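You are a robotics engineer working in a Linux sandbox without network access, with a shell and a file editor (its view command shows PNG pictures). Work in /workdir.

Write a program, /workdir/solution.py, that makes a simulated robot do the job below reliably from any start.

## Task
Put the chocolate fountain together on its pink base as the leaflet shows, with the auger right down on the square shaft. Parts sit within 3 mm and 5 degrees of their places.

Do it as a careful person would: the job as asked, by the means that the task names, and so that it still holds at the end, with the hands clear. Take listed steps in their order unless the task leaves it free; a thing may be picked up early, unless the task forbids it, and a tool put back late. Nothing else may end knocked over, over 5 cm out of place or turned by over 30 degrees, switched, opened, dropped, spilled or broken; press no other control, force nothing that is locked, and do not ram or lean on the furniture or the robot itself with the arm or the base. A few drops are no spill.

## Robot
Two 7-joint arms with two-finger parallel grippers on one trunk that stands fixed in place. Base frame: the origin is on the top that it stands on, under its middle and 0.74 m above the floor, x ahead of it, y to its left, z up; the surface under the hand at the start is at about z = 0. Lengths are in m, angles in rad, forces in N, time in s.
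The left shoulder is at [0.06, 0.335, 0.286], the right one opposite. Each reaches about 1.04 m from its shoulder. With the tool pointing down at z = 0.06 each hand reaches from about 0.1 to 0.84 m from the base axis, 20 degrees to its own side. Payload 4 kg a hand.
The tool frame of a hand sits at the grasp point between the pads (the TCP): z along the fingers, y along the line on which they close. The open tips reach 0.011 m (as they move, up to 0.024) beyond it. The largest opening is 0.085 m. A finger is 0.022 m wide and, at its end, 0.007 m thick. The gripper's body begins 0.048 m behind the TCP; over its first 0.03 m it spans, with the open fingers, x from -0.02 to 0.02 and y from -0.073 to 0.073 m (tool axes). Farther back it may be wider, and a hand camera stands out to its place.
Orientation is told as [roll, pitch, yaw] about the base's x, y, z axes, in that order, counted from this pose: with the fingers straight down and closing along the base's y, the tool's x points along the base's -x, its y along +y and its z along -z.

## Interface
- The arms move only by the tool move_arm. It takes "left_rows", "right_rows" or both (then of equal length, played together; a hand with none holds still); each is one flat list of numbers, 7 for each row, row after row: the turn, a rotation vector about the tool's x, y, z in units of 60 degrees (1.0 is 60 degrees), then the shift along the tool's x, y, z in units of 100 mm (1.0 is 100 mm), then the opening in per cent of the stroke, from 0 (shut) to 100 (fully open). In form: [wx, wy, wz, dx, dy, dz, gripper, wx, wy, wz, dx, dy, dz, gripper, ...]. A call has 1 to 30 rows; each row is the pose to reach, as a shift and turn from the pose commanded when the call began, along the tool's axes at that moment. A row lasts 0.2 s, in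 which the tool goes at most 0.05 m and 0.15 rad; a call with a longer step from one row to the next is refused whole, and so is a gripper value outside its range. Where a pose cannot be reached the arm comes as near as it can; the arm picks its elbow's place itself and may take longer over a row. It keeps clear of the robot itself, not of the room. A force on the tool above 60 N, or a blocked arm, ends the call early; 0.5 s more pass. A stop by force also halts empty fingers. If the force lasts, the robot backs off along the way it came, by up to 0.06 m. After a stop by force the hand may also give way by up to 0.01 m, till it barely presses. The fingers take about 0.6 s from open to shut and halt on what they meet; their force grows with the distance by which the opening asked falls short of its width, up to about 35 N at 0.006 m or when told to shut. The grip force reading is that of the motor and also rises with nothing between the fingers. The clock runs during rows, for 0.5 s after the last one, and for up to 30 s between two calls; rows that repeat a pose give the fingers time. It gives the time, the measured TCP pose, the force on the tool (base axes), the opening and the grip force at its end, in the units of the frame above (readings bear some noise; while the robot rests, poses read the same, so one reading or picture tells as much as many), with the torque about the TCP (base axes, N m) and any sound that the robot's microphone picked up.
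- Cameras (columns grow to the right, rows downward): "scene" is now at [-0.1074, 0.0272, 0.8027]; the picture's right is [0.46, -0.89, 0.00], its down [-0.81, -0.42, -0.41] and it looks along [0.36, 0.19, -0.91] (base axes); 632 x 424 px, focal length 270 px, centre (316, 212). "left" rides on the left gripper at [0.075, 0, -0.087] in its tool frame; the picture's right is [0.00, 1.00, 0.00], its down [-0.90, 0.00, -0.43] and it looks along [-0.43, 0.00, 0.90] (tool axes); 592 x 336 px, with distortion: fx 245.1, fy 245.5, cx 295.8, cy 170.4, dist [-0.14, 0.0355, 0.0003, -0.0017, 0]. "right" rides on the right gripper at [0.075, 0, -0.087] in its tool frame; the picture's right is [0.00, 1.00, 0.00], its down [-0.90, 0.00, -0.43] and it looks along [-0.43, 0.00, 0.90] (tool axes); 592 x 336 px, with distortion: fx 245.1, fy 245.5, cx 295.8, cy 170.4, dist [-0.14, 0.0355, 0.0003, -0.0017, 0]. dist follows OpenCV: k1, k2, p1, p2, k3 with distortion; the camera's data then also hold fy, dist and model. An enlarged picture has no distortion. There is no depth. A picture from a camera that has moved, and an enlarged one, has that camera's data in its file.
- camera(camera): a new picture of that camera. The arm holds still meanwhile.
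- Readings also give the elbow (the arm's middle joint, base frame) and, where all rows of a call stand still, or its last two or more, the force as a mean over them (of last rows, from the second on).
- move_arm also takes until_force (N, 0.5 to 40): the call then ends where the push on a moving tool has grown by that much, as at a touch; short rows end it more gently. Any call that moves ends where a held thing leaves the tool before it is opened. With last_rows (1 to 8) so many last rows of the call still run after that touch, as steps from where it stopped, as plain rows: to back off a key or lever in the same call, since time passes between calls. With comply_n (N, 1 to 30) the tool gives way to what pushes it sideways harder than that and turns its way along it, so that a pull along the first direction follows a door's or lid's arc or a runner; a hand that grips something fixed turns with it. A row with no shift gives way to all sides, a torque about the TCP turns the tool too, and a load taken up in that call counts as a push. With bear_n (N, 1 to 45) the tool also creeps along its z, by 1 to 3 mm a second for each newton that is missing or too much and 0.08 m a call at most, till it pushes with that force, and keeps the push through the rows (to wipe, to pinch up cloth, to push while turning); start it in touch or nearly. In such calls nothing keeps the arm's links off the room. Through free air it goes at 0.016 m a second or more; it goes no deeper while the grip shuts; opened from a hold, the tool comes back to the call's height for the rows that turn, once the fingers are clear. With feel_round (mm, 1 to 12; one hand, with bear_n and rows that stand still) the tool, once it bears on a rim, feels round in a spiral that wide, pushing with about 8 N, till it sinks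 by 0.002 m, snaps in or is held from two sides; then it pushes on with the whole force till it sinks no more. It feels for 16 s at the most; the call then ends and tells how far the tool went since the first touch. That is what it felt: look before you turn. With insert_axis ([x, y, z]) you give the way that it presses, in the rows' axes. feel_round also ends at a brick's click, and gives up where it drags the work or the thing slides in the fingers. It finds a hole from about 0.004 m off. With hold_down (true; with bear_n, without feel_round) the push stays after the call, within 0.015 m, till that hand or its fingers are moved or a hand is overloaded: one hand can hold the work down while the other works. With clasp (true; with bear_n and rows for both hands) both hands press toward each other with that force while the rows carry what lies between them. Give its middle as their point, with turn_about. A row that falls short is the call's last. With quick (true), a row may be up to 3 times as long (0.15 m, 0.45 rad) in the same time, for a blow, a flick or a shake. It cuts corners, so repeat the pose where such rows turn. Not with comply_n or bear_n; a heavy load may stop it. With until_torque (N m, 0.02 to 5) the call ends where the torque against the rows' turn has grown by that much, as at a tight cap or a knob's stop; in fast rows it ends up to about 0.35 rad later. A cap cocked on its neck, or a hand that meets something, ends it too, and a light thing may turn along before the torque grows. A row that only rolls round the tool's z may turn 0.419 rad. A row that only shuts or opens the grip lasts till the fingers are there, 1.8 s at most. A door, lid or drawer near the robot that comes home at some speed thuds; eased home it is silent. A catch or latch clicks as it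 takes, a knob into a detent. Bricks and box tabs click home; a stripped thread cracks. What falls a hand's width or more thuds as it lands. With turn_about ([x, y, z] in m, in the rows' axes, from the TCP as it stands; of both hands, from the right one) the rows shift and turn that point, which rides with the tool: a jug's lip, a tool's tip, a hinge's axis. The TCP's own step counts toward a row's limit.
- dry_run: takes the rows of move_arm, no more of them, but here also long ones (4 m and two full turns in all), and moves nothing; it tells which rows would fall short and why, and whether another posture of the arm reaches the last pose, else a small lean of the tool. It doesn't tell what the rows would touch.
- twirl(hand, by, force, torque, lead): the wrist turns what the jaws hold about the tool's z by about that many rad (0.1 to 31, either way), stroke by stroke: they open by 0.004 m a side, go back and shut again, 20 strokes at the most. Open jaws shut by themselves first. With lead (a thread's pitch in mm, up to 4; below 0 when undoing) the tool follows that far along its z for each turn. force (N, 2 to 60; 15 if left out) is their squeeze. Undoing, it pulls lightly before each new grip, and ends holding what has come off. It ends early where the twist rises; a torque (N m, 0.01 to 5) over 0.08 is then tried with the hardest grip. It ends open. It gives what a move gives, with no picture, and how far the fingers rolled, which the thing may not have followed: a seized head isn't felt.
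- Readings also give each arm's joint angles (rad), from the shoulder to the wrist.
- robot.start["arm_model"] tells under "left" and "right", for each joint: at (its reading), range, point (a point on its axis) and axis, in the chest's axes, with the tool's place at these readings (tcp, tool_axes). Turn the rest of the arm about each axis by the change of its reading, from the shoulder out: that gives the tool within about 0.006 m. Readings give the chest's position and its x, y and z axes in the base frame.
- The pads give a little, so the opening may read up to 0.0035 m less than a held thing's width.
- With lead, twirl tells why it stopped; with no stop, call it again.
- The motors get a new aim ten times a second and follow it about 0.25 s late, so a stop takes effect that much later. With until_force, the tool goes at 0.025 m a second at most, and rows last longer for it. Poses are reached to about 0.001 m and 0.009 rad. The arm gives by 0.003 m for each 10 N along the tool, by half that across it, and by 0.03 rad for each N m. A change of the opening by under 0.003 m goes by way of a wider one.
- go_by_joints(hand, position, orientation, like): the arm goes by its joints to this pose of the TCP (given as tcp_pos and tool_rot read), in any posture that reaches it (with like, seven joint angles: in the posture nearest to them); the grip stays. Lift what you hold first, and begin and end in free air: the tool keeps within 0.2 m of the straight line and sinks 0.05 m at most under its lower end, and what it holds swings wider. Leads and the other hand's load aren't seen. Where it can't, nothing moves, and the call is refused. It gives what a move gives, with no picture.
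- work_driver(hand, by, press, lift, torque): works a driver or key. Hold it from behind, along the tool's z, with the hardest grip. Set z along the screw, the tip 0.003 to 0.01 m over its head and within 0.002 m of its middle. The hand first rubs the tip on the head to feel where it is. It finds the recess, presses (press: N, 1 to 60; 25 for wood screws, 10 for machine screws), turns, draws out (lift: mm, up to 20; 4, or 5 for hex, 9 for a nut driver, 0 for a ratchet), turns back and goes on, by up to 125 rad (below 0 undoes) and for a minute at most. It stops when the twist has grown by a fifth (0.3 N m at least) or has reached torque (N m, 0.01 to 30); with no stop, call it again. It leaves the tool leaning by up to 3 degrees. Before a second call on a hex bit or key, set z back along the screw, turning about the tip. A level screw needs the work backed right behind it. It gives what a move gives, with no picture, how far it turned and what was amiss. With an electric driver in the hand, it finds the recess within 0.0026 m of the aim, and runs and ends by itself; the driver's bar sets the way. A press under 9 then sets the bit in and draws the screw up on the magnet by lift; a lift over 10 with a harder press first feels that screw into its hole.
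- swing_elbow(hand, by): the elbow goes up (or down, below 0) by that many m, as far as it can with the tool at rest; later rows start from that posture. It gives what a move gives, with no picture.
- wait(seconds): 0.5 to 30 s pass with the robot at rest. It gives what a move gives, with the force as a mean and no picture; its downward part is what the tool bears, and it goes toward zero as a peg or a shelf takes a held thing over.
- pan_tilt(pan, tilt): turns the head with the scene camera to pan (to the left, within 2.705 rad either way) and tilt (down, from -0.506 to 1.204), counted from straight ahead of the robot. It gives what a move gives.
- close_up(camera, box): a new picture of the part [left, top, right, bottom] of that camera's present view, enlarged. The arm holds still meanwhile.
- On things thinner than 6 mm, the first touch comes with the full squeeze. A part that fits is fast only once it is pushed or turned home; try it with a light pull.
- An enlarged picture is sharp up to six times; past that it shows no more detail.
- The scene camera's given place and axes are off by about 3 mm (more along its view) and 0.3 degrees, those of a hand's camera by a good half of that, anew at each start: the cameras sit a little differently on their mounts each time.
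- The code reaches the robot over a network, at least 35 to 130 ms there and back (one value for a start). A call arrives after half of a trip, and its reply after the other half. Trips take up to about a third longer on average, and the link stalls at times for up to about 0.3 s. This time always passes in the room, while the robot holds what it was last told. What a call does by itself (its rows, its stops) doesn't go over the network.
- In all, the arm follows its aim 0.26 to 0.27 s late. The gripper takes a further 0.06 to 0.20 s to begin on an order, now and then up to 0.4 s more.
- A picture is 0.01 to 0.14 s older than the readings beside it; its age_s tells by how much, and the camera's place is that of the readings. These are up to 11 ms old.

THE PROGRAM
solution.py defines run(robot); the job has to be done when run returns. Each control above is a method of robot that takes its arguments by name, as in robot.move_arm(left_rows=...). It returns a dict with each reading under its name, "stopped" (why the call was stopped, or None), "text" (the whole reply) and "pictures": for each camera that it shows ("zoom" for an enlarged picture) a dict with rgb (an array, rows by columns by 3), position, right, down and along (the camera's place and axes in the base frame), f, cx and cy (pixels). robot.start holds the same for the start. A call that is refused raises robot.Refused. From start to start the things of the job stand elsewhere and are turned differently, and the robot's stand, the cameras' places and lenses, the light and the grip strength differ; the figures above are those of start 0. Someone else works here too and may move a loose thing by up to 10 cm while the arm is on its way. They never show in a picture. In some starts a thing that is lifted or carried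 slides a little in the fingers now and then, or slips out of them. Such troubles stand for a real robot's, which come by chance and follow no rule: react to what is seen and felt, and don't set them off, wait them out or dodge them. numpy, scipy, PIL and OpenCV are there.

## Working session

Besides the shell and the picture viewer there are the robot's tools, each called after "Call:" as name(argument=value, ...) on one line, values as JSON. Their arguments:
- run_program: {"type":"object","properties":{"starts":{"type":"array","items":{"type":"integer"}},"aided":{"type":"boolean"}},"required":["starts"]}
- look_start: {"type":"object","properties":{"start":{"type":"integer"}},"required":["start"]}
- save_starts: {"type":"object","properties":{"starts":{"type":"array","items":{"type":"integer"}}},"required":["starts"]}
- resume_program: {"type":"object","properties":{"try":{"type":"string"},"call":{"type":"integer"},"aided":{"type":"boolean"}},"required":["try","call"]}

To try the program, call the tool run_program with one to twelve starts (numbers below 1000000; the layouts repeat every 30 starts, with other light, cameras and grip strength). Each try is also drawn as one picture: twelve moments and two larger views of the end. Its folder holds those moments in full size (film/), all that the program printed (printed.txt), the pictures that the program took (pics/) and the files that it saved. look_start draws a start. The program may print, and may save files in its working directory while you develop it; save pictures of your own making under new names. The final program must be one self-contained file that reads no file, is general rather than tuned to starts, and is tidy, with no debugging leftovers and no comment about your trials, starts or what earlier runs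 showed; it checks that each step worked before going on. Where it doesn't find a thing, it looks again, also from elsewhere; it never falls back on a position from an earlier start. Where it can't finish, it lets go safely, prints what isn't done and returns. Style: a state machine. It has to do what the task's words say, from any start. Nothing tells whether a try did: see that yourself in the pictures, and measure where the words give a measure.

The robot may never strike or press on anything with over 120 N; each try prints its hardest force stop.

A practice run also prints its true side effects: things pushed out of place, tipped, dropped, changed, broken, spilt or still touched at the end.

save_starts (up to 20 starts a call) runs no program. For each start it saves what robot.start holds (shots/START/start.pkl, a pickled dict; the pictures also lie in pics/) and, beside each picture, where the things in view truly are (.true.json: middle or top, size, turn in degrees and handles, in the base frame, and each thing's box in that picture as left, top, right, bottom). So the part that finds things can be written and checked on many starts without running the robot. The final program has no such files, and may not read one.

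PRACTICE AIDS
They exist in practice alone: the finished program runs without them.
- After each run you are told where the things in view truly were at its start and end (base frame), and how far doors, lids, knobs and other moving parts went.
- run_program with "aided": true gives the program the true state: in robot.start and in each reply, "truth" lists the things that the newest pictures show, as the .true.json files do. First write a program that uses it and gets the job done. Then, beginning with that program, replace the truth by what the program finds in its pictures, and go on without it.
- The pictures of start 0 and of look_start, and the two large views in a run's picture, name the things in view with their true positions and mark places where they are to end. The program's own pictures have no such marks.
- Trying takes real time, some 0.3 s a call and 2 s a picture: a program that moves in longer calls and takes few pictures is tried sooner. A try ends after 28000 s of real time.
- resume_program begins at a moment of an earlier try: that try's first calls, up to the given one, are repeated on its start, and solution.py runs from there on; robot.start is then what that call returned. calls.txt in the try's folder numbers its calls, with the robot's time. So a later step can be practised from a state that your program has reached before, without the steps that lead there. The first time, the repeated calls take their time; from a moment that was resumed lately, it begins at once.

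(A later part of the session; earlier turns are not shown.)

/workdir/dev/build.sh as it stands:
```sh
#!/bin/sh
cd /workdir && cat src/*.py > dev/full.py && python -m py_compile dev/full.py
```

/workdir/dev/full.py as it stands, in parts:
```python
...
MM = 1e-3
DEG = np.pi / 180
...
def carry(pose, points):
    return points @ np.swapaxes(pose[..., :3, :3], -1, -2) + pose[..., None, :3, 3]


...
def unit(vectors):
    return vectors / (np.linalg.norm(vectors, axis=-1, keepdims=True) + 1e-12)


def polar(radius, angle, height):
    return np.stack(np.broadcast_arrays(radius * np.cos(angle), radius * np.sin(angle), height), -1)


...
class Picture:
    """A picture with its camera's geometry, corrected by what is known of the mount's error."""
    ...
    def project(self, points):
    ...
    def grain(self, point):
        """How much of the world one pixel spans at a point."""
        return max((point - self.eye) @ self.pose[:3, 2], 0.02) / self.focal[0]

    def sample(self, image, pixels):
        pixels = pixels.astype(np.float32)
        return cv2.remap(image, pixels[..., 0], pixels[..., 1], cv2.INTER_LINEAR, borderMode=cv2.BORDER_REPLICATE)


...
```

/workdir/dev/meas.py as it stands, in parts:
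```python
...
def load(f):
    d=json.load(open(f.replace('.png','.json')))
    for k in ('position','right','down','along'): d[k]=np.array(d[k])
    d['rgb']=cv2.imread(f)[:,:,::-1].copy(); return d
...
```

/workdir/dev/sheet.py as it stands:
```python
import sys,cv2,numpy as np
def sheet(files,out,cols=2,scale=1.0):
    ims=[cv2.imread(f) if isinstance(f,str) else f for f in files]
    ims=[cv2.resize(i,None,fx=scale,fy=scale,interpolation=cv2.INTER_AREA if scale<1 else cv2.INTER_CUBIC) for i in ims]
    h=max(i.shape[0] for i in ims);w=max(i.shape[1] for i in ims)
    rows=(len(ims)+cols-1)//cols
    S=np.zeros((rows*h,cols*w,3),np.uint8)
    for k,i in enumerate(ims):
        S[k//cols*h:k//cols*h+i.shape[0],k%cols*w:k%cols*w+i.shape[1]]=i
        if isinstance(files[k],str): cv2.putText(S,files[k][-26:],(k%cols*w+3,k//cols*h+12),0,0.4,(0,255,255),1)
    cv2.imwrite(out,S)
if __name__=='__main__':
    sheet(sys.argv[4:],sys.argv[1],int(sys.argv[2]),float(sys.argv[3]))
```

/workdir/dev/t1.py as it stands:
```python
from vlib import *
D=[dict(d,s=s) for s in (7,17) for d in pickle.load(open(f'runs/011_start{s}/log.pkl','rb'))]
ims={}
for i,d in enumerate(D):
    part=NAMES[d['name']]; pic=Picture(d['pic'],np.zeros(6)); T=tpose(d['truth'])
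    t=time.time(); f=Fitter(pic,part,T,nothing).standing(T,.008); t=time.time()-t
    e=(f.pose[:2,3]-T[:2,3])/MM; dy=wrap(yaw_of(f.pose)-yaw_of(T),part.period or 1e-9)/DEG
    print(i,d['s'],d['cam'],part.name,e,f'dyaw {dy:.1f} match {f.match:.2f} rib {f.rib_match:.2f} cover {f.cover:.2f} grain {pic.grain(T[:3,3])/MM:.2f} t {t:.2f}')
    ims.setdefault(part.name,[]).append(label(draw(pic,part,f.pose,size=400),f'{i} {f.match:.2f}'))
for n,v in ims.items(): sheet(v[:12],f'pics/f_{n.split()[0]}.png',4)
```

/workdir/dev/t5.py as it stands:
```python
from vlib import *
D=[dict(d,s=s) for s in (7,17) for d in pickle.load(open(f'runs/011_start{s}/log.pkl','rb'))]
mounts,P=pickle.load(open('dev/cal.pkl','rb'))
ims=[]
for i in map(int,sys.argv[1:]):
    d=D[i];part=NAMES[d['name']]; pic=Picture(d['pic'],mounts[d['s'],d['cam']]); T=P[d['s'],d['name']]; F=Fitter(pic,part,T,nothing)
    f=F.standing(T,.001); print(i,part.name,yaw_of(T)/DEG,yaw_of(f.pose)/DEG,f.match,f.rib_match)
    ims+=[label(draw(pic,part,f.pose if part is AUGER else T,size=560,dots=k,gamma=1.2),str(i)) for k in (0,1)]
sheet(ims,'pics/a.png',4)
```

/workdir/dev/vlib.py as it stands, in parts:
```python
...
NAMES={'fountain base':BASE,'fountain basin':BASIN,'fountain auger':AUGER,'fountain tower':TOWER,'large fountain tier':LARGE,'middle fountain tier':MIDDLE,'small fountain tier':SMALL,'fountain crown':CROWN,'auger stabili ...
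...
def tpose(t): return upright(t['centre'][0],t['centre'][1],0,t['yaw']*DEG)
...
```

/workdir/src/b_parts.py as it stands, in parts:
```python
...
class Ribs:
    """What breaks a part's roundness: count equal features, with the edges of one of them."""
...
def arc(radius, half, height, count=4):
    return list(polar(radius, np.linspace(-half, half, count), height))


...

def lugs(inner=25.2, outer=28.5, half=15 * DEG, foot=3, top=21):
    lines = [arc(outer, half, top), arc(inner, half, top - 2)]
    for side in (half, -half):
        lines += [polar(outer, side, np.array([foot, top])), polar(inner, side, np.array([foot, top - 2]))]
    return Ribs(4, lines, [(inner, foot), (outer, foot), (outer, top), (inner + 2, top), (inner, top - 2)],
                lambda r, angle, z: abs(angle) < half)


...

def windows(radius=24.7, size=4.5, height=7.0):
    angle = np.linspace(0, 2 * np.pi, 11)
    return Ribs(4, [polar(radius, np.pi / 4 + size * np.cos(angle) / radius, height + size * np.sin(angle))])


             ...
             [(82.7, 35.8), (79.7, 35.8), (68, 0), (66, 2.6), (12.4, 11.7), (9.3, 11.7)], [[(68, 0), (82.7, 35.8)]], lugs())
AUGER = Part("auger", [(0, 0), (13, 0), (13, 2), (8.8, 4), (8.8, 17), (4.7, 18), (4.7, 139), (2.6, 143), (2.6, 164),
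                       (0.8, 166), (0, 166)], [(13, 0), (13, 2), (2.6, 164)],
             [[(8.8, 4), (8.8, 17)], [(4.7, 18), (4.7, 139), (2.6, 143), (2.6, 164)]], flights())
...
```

View /workdir/pics/a.png

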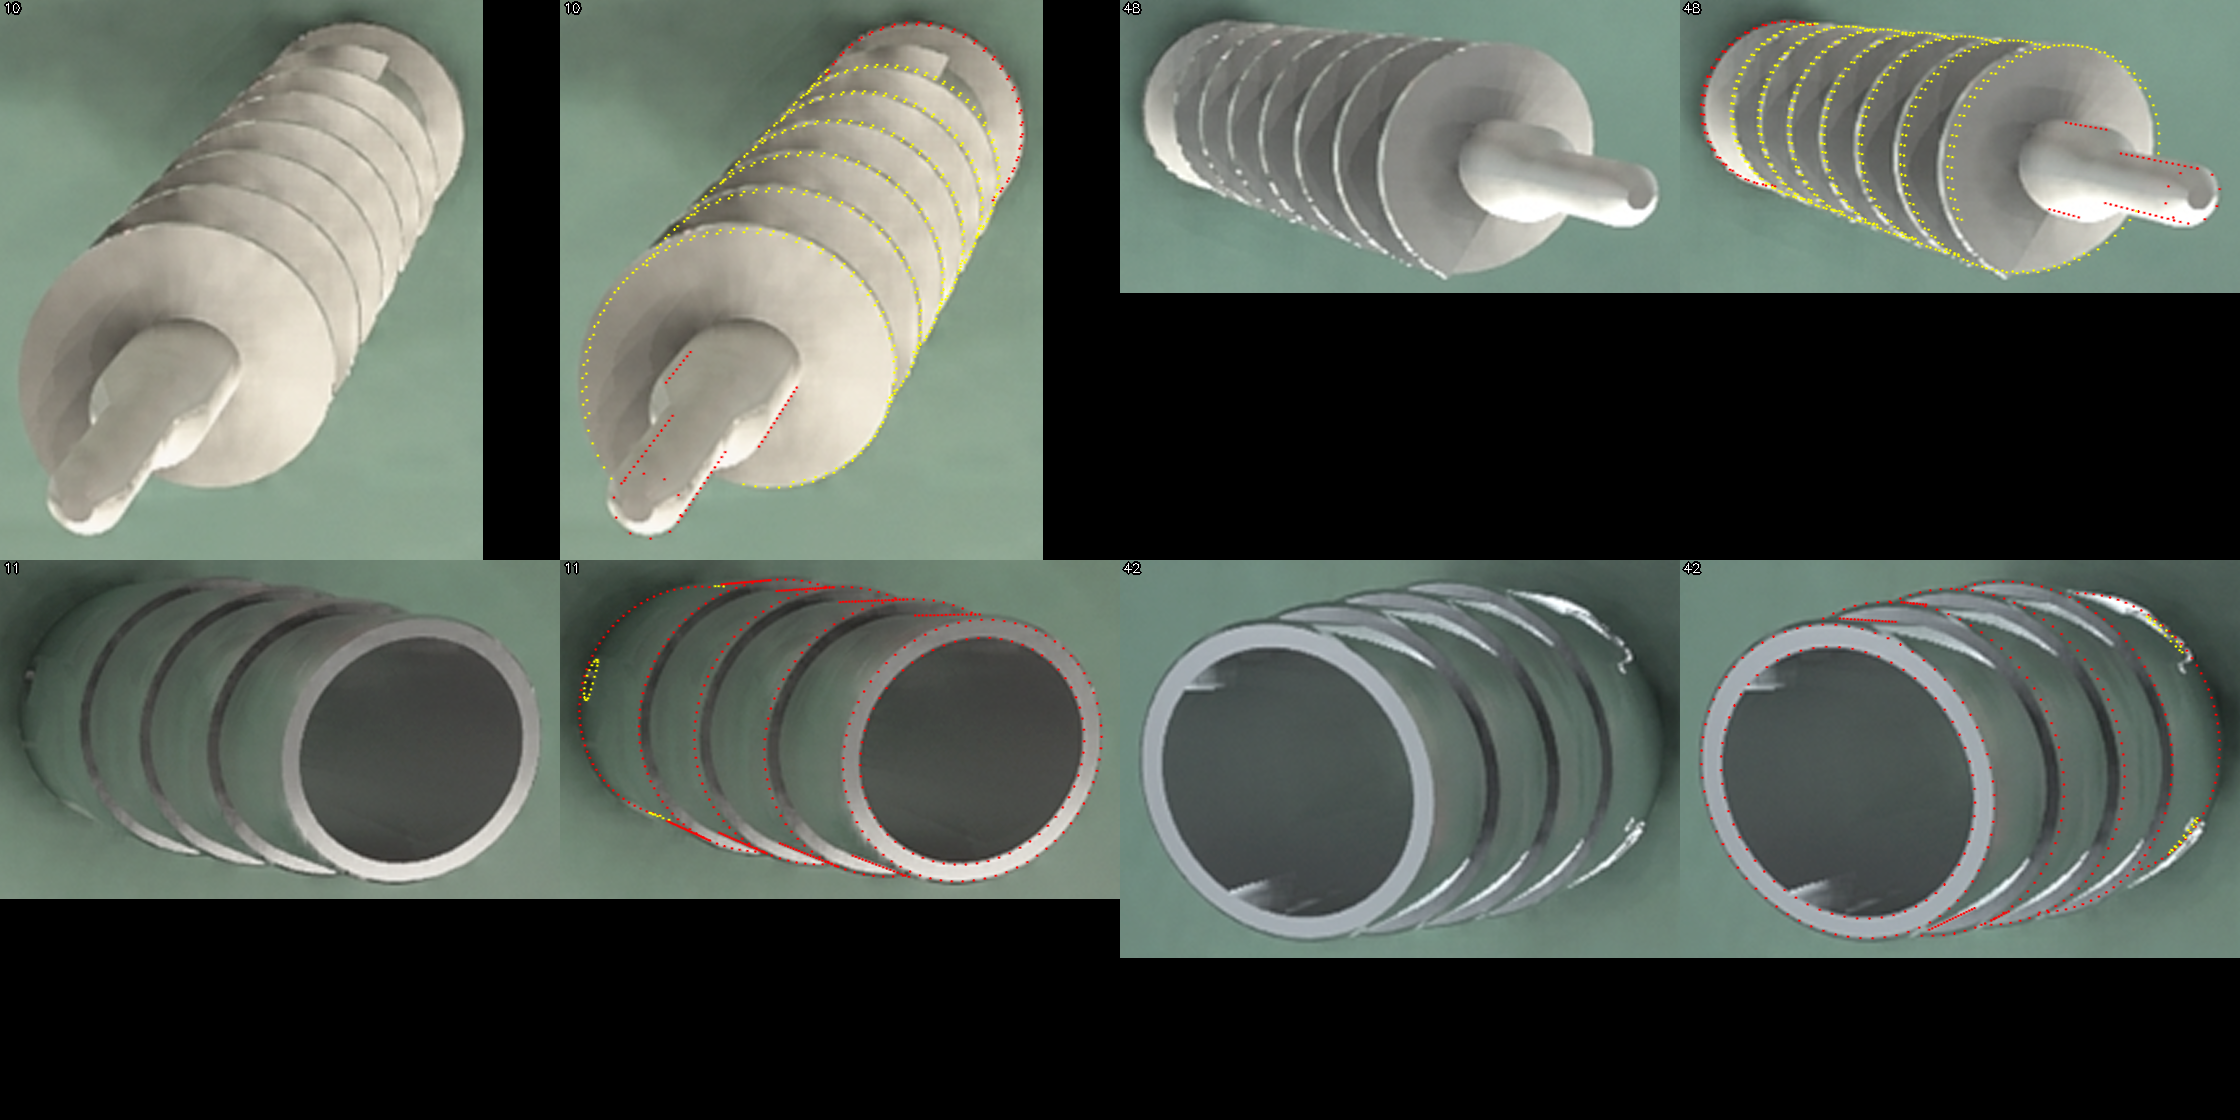

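```bash
cd /workdir && cat > dev/t6.py <<'E'
from vlib import *
from scipy.optimize import minimize
D=[dict(d,s=s) for s in (7,17) for d in pickle.load(open(f'runs/011_start{s}/log.pkl','rb'))]
mounts,P=pickle.load(open('dev/cal.pkl','rb'))
def strength(pic,T,p,w):
    if not hasattr(pic,'gx'):
        pic.gx=cv2.Sobel(pic.tones,cv2.CV_32F,1,0)/8; pic.gy=cv2.Sobel(pic.tones,cv2.CV_32F,0,1)/8
    px=pic.project(carry(T,p)); t=unit(pic.project(carry(T,p+w*1e-4))-px)
    X=pic.sample(pic.gx,px[None])[0];Y=pic.sample(pic.gy,px[None])[0]
    nn=np.sqrt(((X*t[...,1:]-Y*t[...,:1])**2).mean(-1)); tt=np.sqrt(((X*t[...,:1]+Y*t[...,1:])**2).mean(-1))
    return np.sqrt(np.maximum(nn-2*tt,0))
V=[(Picture(d['pic'],mounts[d['s'],d['cam']]),P[d['s'],d['name']]) for d in D if d['name']=='fountain auger']
out=[]
for pitch in np.arange(17,20.1,.1):
  for z0 in np.arange(116,136,.25):
    s=0
    for pic,T in V:
        z=np.arange(30,128,.3); a=2*np.pi*(z-z0)/pitch; p=polar(13,a,z)*MM; w=unit(polar(13,a+np.pi/2,pitch/2/np.pi))
        e=carry(np.linalg.inv(T),pic.eye[None])[0]; k=(unit(e[:2])@polar(1,a,0)[:,:2].T>.1)|(z>128-pitch)
        s+=strength(pic,T,p[k],w[k]).mean()
    out.append((s,pitch,z0))
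print(np.array(sorted(out)[::-1][:8]))
# lugs
V=[(Picture(d['pic'],mounts[d['s'],d['cam']]),P[d['s'],d['name']]) for d in D if d['name']=='fountain basin']
rr=np.arange(23,34,.2);zz=np.arange(0,28,.4)
S=np.array([[sum(strength(pic,T,polar(r,a,z)*MM,polar(1,a+np.pi/2,0)).mean() for pic,T in V) for r in rr] for z in zz for a in [np.add.outer(np.arange(4)*np.pi/2,np.linspace(-.15,.15,5)).ravel()]])
from scipy.ndimage import maximum_filter
print([(rr[j].round(1),zz[i].round(1),S[i,j].round(2)) for i,j in np.argwhere((S==maximum_filter(S,5))&(S>.5*S.max()))])
for h in np.arange(10,18,.5):
    print(h,sum(strength(pic,T,polar(r,a,z)*MM,w).mean() for pic,T in V for a in [np.add.outer(np.arange(4)*np.pi/2,np.array([-h,h])*DEG).ravel()] for r,z,w in [(28.5,21,polar(1,a,0)),(27,10,polar(0,a,1)),(29,12,polar(0,a,1)),(29,16,polar(0,a,1))]).round(2),end='; ')
ims=[]
for pic,T in V[:8]:
    px=pic.project(carry(T,np.array([[0,0,.01]])))[0]; S_=4*pic.grain(T[:3,3])/MM*1.3
    ims.append(cv2.warpAffine(np.ascontiguousarray(pic.rgb[:,:,::-1]),np.array([[S_,0,220-px[0]*S_],[0,S_,220-px[1]*S_]]),(440,440),flags=cv2.INTER_CUBIC))
    for a in range(4):
        for r,z in((25.2,18),(27.5,21),(29.7,21),(29.7,2.6)):
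            for q in pic.project(carry(T,polar(r,a*np.pi/2+np.array([-13,13])*DEG,z)*MM)): cv2.circle(ims[-1],tuple((((q-px)*S_+220)*16).astype(int).tolist()),16,(0,0,255),-1,cv2.LINE_AA,4)
sheet(ims,'pics/a.png',4)
E
python dev/t6.py
```

```text
[[  0.916  17.1   122.75 ]
 [  0.91   17.2   123.25 ]
 [  0.91   17.1   123.   ]
 [  0.908  17.1   122.5  ]
 [  0.908  17.2   123.   ]
 [  0.907  17.    122.75 ]
 [  0.907  17.2   122.75 ]
 [  0.903  17.3   123.25 ]]
[(np.float64(28.4), np.float64(0.0), np.float64(1.82)), (np.float64(29.6), np.float64(5.2), np.float64(1.77)), (np.float64(26.8), np.float64(5.6), np.float64(1.95)), (np.float64(31.4), np.float64(9.6), np.float64(1.83)), (np.float64(27.8), np.float64(14.4), np.float64(2.42)), (np.float64(29.8), np.float64(14.8), np.float64(2.23)), (np.float64(28.4), np.float64(16.4), np.float64(2.24)), (np.float64(26.4), np.float64(19.2), np.float64(2.88)), (np.float64(30.4), np.float64(19.2), np.float64(2.4))]
10.0 0.67; 10.5 0.81; 11.0 1.07; 11.5 1.38; 12.0 1.83; 12.5 2.23; 13.0 2.45; 13.5 2.56; 14.0 2.88; 14.5 3.53; 15.0 3.87; 15.5 4.05; 16.0 3.96; 16.5 3.73; 17.0 3.5; 17.5 3.11; 
```

View /workdir/pics/a.png

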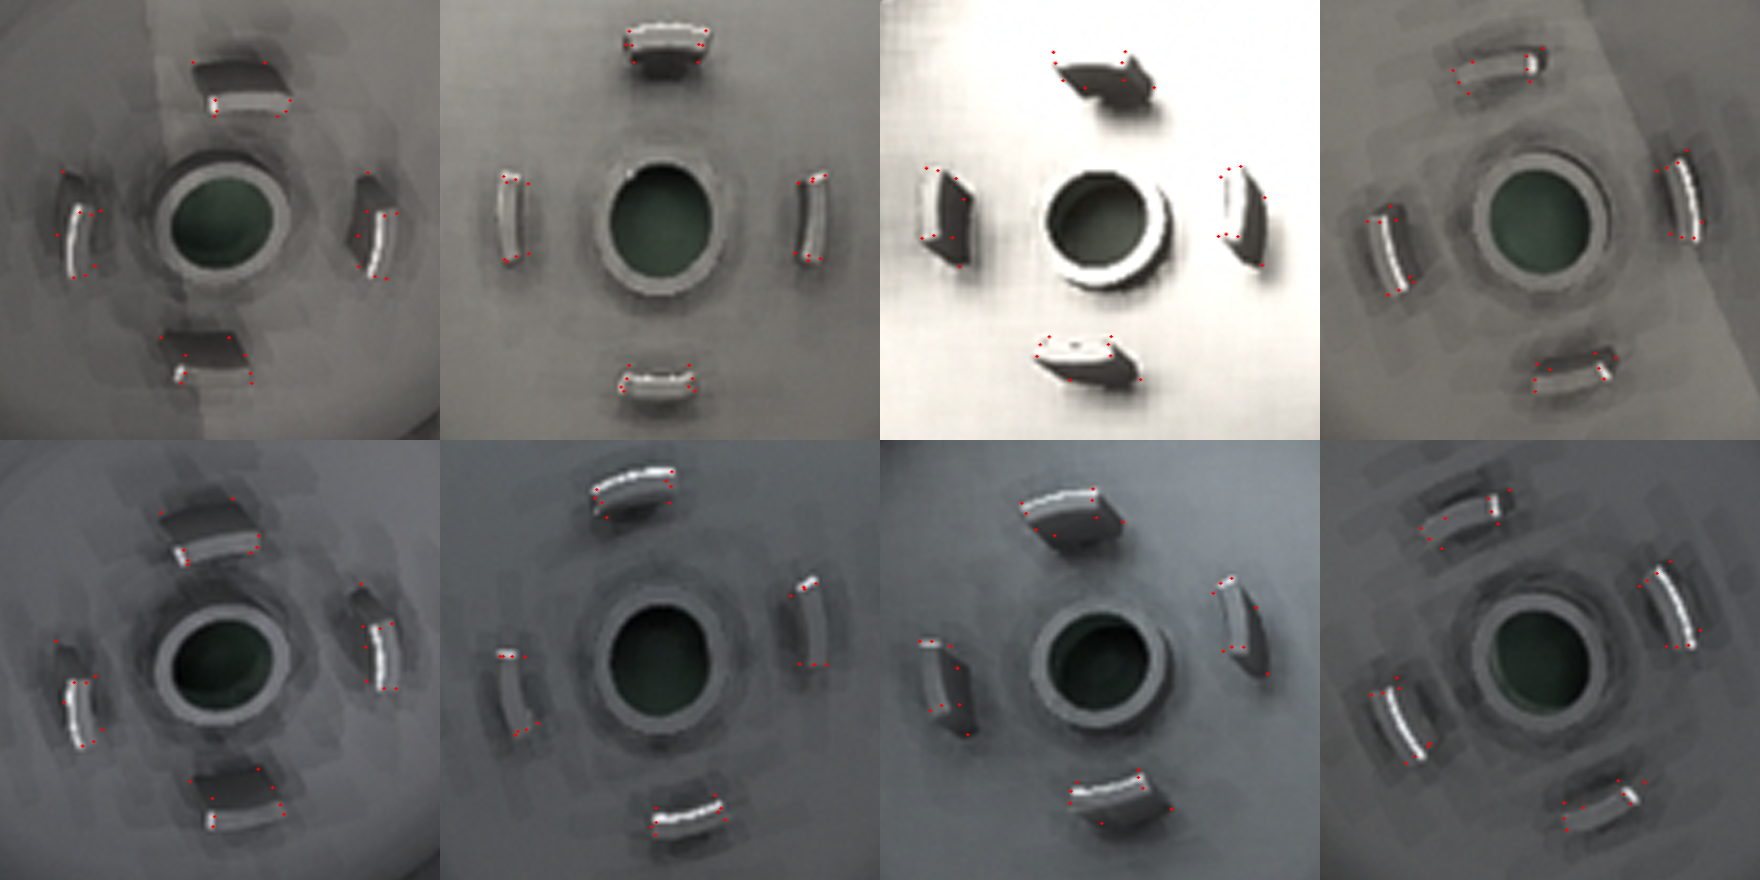

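```bash
cd /workdir && python - <<'E'
s=open('src/b_parts.py').read()
a=s.index('def lugs(');b=s.index('def windows')
s=s[:a]+'''def lugs(inner=26.3, outer=30.3, half=15 * DEG, foot=2.6, top=19.5):
    lines = [arc(outer, half, top), arc(inner, half, top)]
    for side in (half, -half):
        lines += [polar(np.array([outer, outer, inner, inner]), side, np.array([foot, top, top, foot]))]
    return Ribs(4, lines, [(inner, foot), (outer, foot), (outer, top), (inner, top)],
                lambda r, angle, z: abs(angle) < half)


def flights(outer=13.0, pitch=17.2, foot=19.0, turns=6.5, thick=1.2):
    angle = np.linspace(0, 2 * np.pi * turns, 200)
    height = foot + pitch * angle / (2 * np.pi)
    top = height[-1] + thick
    lines = [polar(outer, angle, height + rise) for rise in (0, thick)] + [polar(np.array([5, outer]), angle[-1], top)]
    return Ribs(1, lines, [(4, foot), (outer, foot), (outer, top), (4, top)],
                lambda r, angle, z: (z - foot - pitch * angle / (2 * np.pi)) % pitch < thick)


'''+s[b:]
s=s.replace('[(0, 0), (13, 0), (13, 2), (8.8, 4)','[(0, 0), (13, 0), (13, 3), (8.8, 4)').replace('[(13, 0), (13, 2), (2.6, 164)]','[(13, 0), (13, 3), (2.6, 164), (1.2, 166)]').replace('(0.8, 166)','(1.2, 166)')
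s=s.replace('polar(radius, np.pi / 4 + size','polar(radius, size')
open('src/b_parts.py','w').write(s)
E
dev/build.sh; python dev/t5.py 2 48 57 10;  python dev/t1.py | sort -k4,4 -s | grep -E "auger|tower|basin"; ls runs/00[5-9]*/pics | head -100 | tr '\n' ' '
```

```text
2 auger -119.0 -119.9438252124839 0.5243221507574394 0.5101944022343683
48 auger -116.00000000000001 -116.88287339358493 0.7211689277609581 0.7515465938679337
57 auger -116.00000000000001 -117.47813819897961 0.5721447668208401 0.5839185031014885
10 auger -119.0 -122.71908954508869 0.6957185313533141 0.6969114836450782
2 7 left auger [ 0.624 -1.166] dyaw 3.3 match 0.62 rib 0.64 cover 1.00 grain 0.47 t 1.24
10 7 left auger [-0.578  0.508] dyaw -25.9 match 0.67 rib 0.70 cover 1.00 grain 0.34 t 1.31
16 7 left auger [0.713 2.264] dyaw -0.0 match 0.60 rib 0.58 cover 1.00 grain 0.74 t 0.98
48 17 left auger [ 1.759 -1.17 ] dyaw -42.0 match 0.70 rib 0.73 cover 1.00 grain 0.42 t 1.37
57 17 left auger [ 0.6   -3.138] dyaw 2.6 match 0.60 rib 0.59 cover 1.00 grain 0.51 t 1.17
1 7 left basin [ 1.064 -2.299] dyaw 0.2 match 0.51 rib 0.41 cover 1.00 grain 0.79 t 0.94
6 7 left basin [ 1.612 -0.47 ] dyaw -0.9 match 0.69 rib 0.31 cover 0.90 grain 0.83 t 0.69
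8 7 left basin [ 1.541 -0.719] dyaw 1.0 match 0.73 rib 0.34 cover 1.00 grain 0.83 t 0.77
15 7 left basin [0.877 0.765] dyaw 0.1 match 0.86 rib 0.48 cover 1.00 grain 0.80 t 0.72
41 17 left basin [-0.434 -0.352] dyaw 0.1 match 0.54 rib 0.56 cover 1.00 grain 0.81 t 0.90
45 17 left basin [-0.449 -1.161] dyaw 0.0 match 0.91 rib 0.81 cover 0.98 grain 0.81 t 0.77
46 17 left basin [-1.008 -1.365] dyaw 0.4 match 0.85 rib 0.50 cover 1.00 grain 0.81 t 0.76
56 17 left basin [ 0.58  -1.835] dyaw -0.6 match 0.63 rib 0.38 cover 1.00 grain 0.81 t 0.69
3 7 left tower [-0.348 -1.404] dyaw -3.1 match 0.55 rib 0.13 cover 1.00 grain 0.62 t 0.95
9 7 left tower [ 1.005 -0.131] dyaw 0.2 match 0.60 rib 0.50 cover 0.88 grain 0.99 t 0.62
11 7 left tower [-0.452 -0.309] dyaw -0.4 match 0.51 rib 0.53 cover 1.00 grain 0.52 t 1.62
17 7 left tower [0.392 0.718] dyaw -9.5 match 0.61 rib 0.17 cover 1.00 grain 0.60 t 1.63
42 17 left tower [-0.46  -0.416] dyaw 16.6 match 0.65 rib 0.10 cover 1.00 grain 0.50 t 1.76
49 17 left tower [ 0.628 -0.762] dyaw -23.1 match 0.56 rib 0.38 cover 1.00 grain 0.49 t 1.64
53 17 left tower [-0.015 -0.485] dyaw 15.3 match 0.52 rib 0.47 cover 1.00 grain 1.08 t 0.57
runs/005_start0/pics: 000_left.json 000_left.png 000_right.json 000_right.png 000_scene.json 000_scene.png 015_right.json 015_right.png 016_zoom.json 016_zoom.png 017_zoom.json 017_zoom.png 018_zoom.json 018_zoom.png 020_right.json 020_right.png 021_zoom.json 021_zoom.png 039_right.json 039_right.png 040_zoom.json 040_zoom.png 041_zoom.json 041_zoom.png 042_zoom.json 042_zoom.png 045_right.json 045_right.png 046_zoom.json 046_zoom.png 064_right.json 064_right.png 065_zoom.json 065_zoom.png 068_right.json 068_right.png 069_zoom.json 069_zoom.png 087_right.json 087_right.png 088_zoom.json 088_zoom.png 091_right.json 091_right.png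 092_zoom.json 092_zoom.png 109_right.json 109_right.png 110_zoom.json 110_zoom.png 112_right.json 112_right.png 113_zoom.json 113_zoom.png  runs/005_start11/pics: 000_left.json 000_left.png 000_right.json 000_right.png 000_scene.json 000_scene.png 015_right.json 015_right.png 016_zoom.json 016_zoom.png 018_right.json 018_right.png 019_zoom.json 019_zoom.png 038_right.json 038_right.png 039_zoom.json 039_zoom.png 041_right.json 041_right.png 042_zoom.json 042_zoom.png 061_right.json 061_right.png 062_zoom.json 062_zoom.png 064_right.json 064_right.png 065_zoom.json 065_zoom.png 083_right.json 083_right.png 084_zoom.json 084_zoom.png 087_right.json 087_right.png 088_zoom.json 088_zoom.png  runs/006_start6/pics: 000_left.json 000_left.png 000_right.json 
```

View /workdir/pics/a.png

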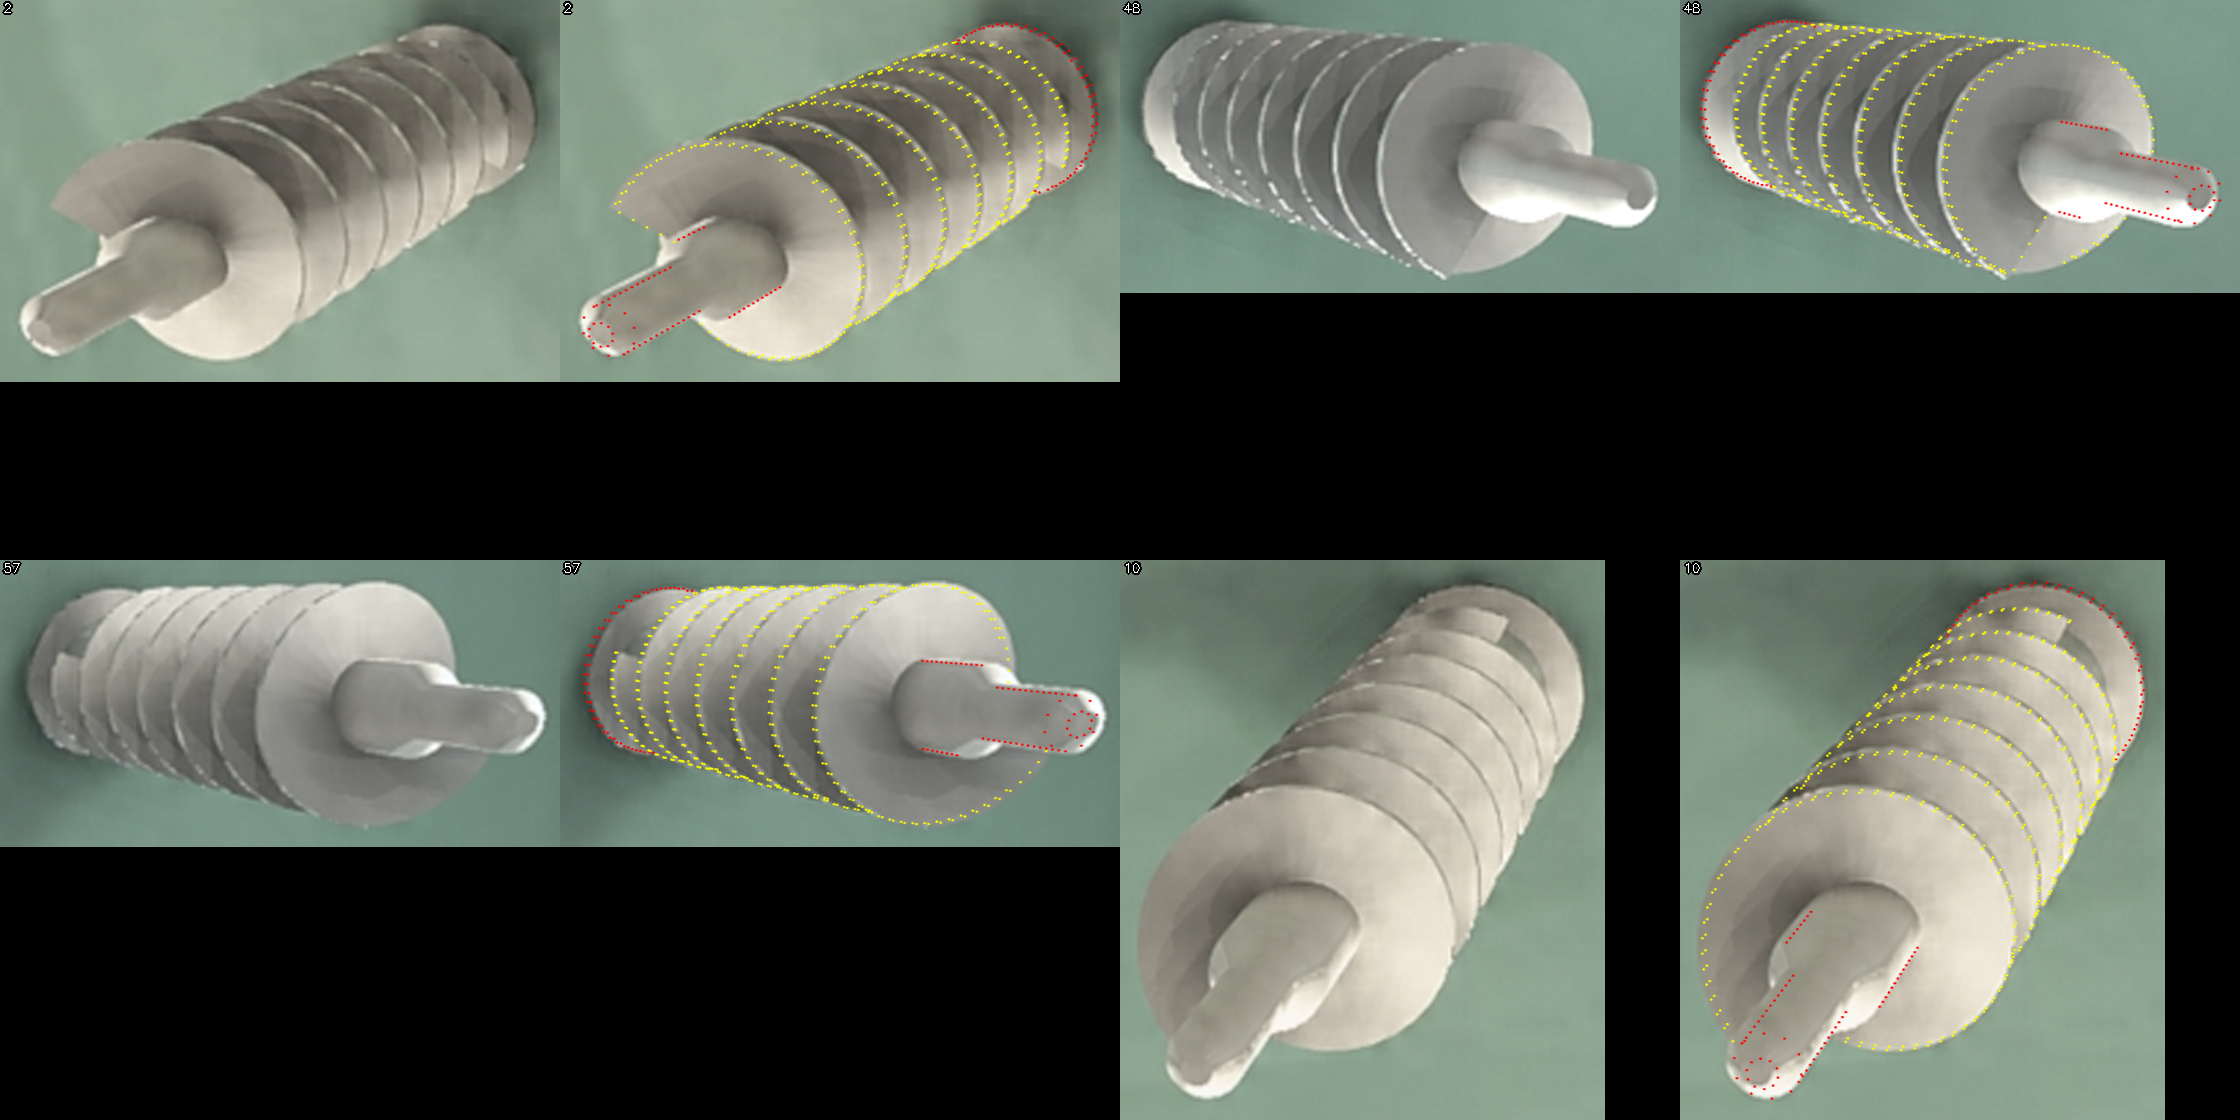

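```bash
cd /workdir
cat > dev/t7.py <<'E'
from vlib import *
ims=[]
for s,c in ((0,'scene'),(11,'scene'),(16,'scene'),(3,'scene'),(11,'left'),(16,'right')):
    st=pickle.load(open(f'shots/{s}/start.pkl','rb')); pic=Picture(st['pictures'][c],np.zeros(6))
    t=[t for t in json.load(open(f'shots/{s}/pics/000_scene.true.json'))['things'] if t['name']=='leaflet']
    t=min(t,key=lambda t:t['centre'][0]); print(s,t)
    T=tpose(t); im=cv2.resize(np.ascontiguousarray(pic.rgb[:,:,::-1]),None,fx=2,fy=2,interpolation=cv2.INTER_CUBIC)
    pts=np.array([[x,y,z] for x in(-.21,.21) for y,z in((-.0965,0),(.0965,0),(.0965,.265),(0.03,.265))])
    px=(pic.project(carry(T,pts))+.5)*2
    for k,p in enumerate(px): cv2.circle(im,tuple(p.astype(int).tolist()),3,[(0,0,255),(255,0,0),(0,255,255),(255,0,255)][k%4],-1)
    lo=np.clip(px.min(0)-30,0,None).astype(int); hi=(px.max(0)+30).astype(int)
    im=im[lo[1]:hi[1],lo[0]:hi[0]]; ims.append(cv2.resize(im,None,fx=520/max(im.shape),fy=520/max(im.shape)))
sheet(ims,'pics/a.png',3)
E
python dev/t7.py
```

```text
0 {'name': 'leaflet', 'centre': [0.599, 0.272, 0.133], 'size': [0.42, 0.193, 0.265], 'yaw': -89.0, 'tilt': 0, 'foot_top_z': [0.0, 0.265], 'box': [284, 24, 426, 159]}
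11 {'name': 'leaflet', 'centre': [0.194, -0.028, 0.133], 'size': [0.42, 0.193, 0.265], 'yaw': 93.0, 'tilt': 0, 'foot_top_z': [0.0, 0.265], 'box': [204, 243, 371, 336]}
16 {'name': 'leaflet', 'centre': [0.165, 0.034, 0.133], 'size': [0.42, 0.193, 0.265], 'yaw': 91.0, 'tilt': 0, 'foot_top_z': [0.0, 0.265], 'box': [220, 238, 421, 316]}
3 {'name': 'leaflet', 'centre': [0.574, 0.119, 0.133], 'size': [0.42, 0.193, 0.265], 'yaw': -86.0, 'tilt': 0, 'foot_top_z': [0.0, 0.265], 'box': [280, 90, 391, 186]}
11 {'name': 'leaflet', 'centre': [0.194, -0.028, 0.133], 'size': [0.42, 0.193, 0.265], 'yaw': 93.0, 'tilt': 0, 'foot_top_z': [0.0, 0.265], 'box': [204, 243, 371, 336]}
16 {'name': 'leaflet', 'centre': [0.165, 0.034, 0.133], 'size': [0.42, 0.193, 0.265], 'yaw': 91.0, 'tilt': 0, 'foot_top_z': [0.0, 0.265], 'box': [220, 238, 421, 316]}
```

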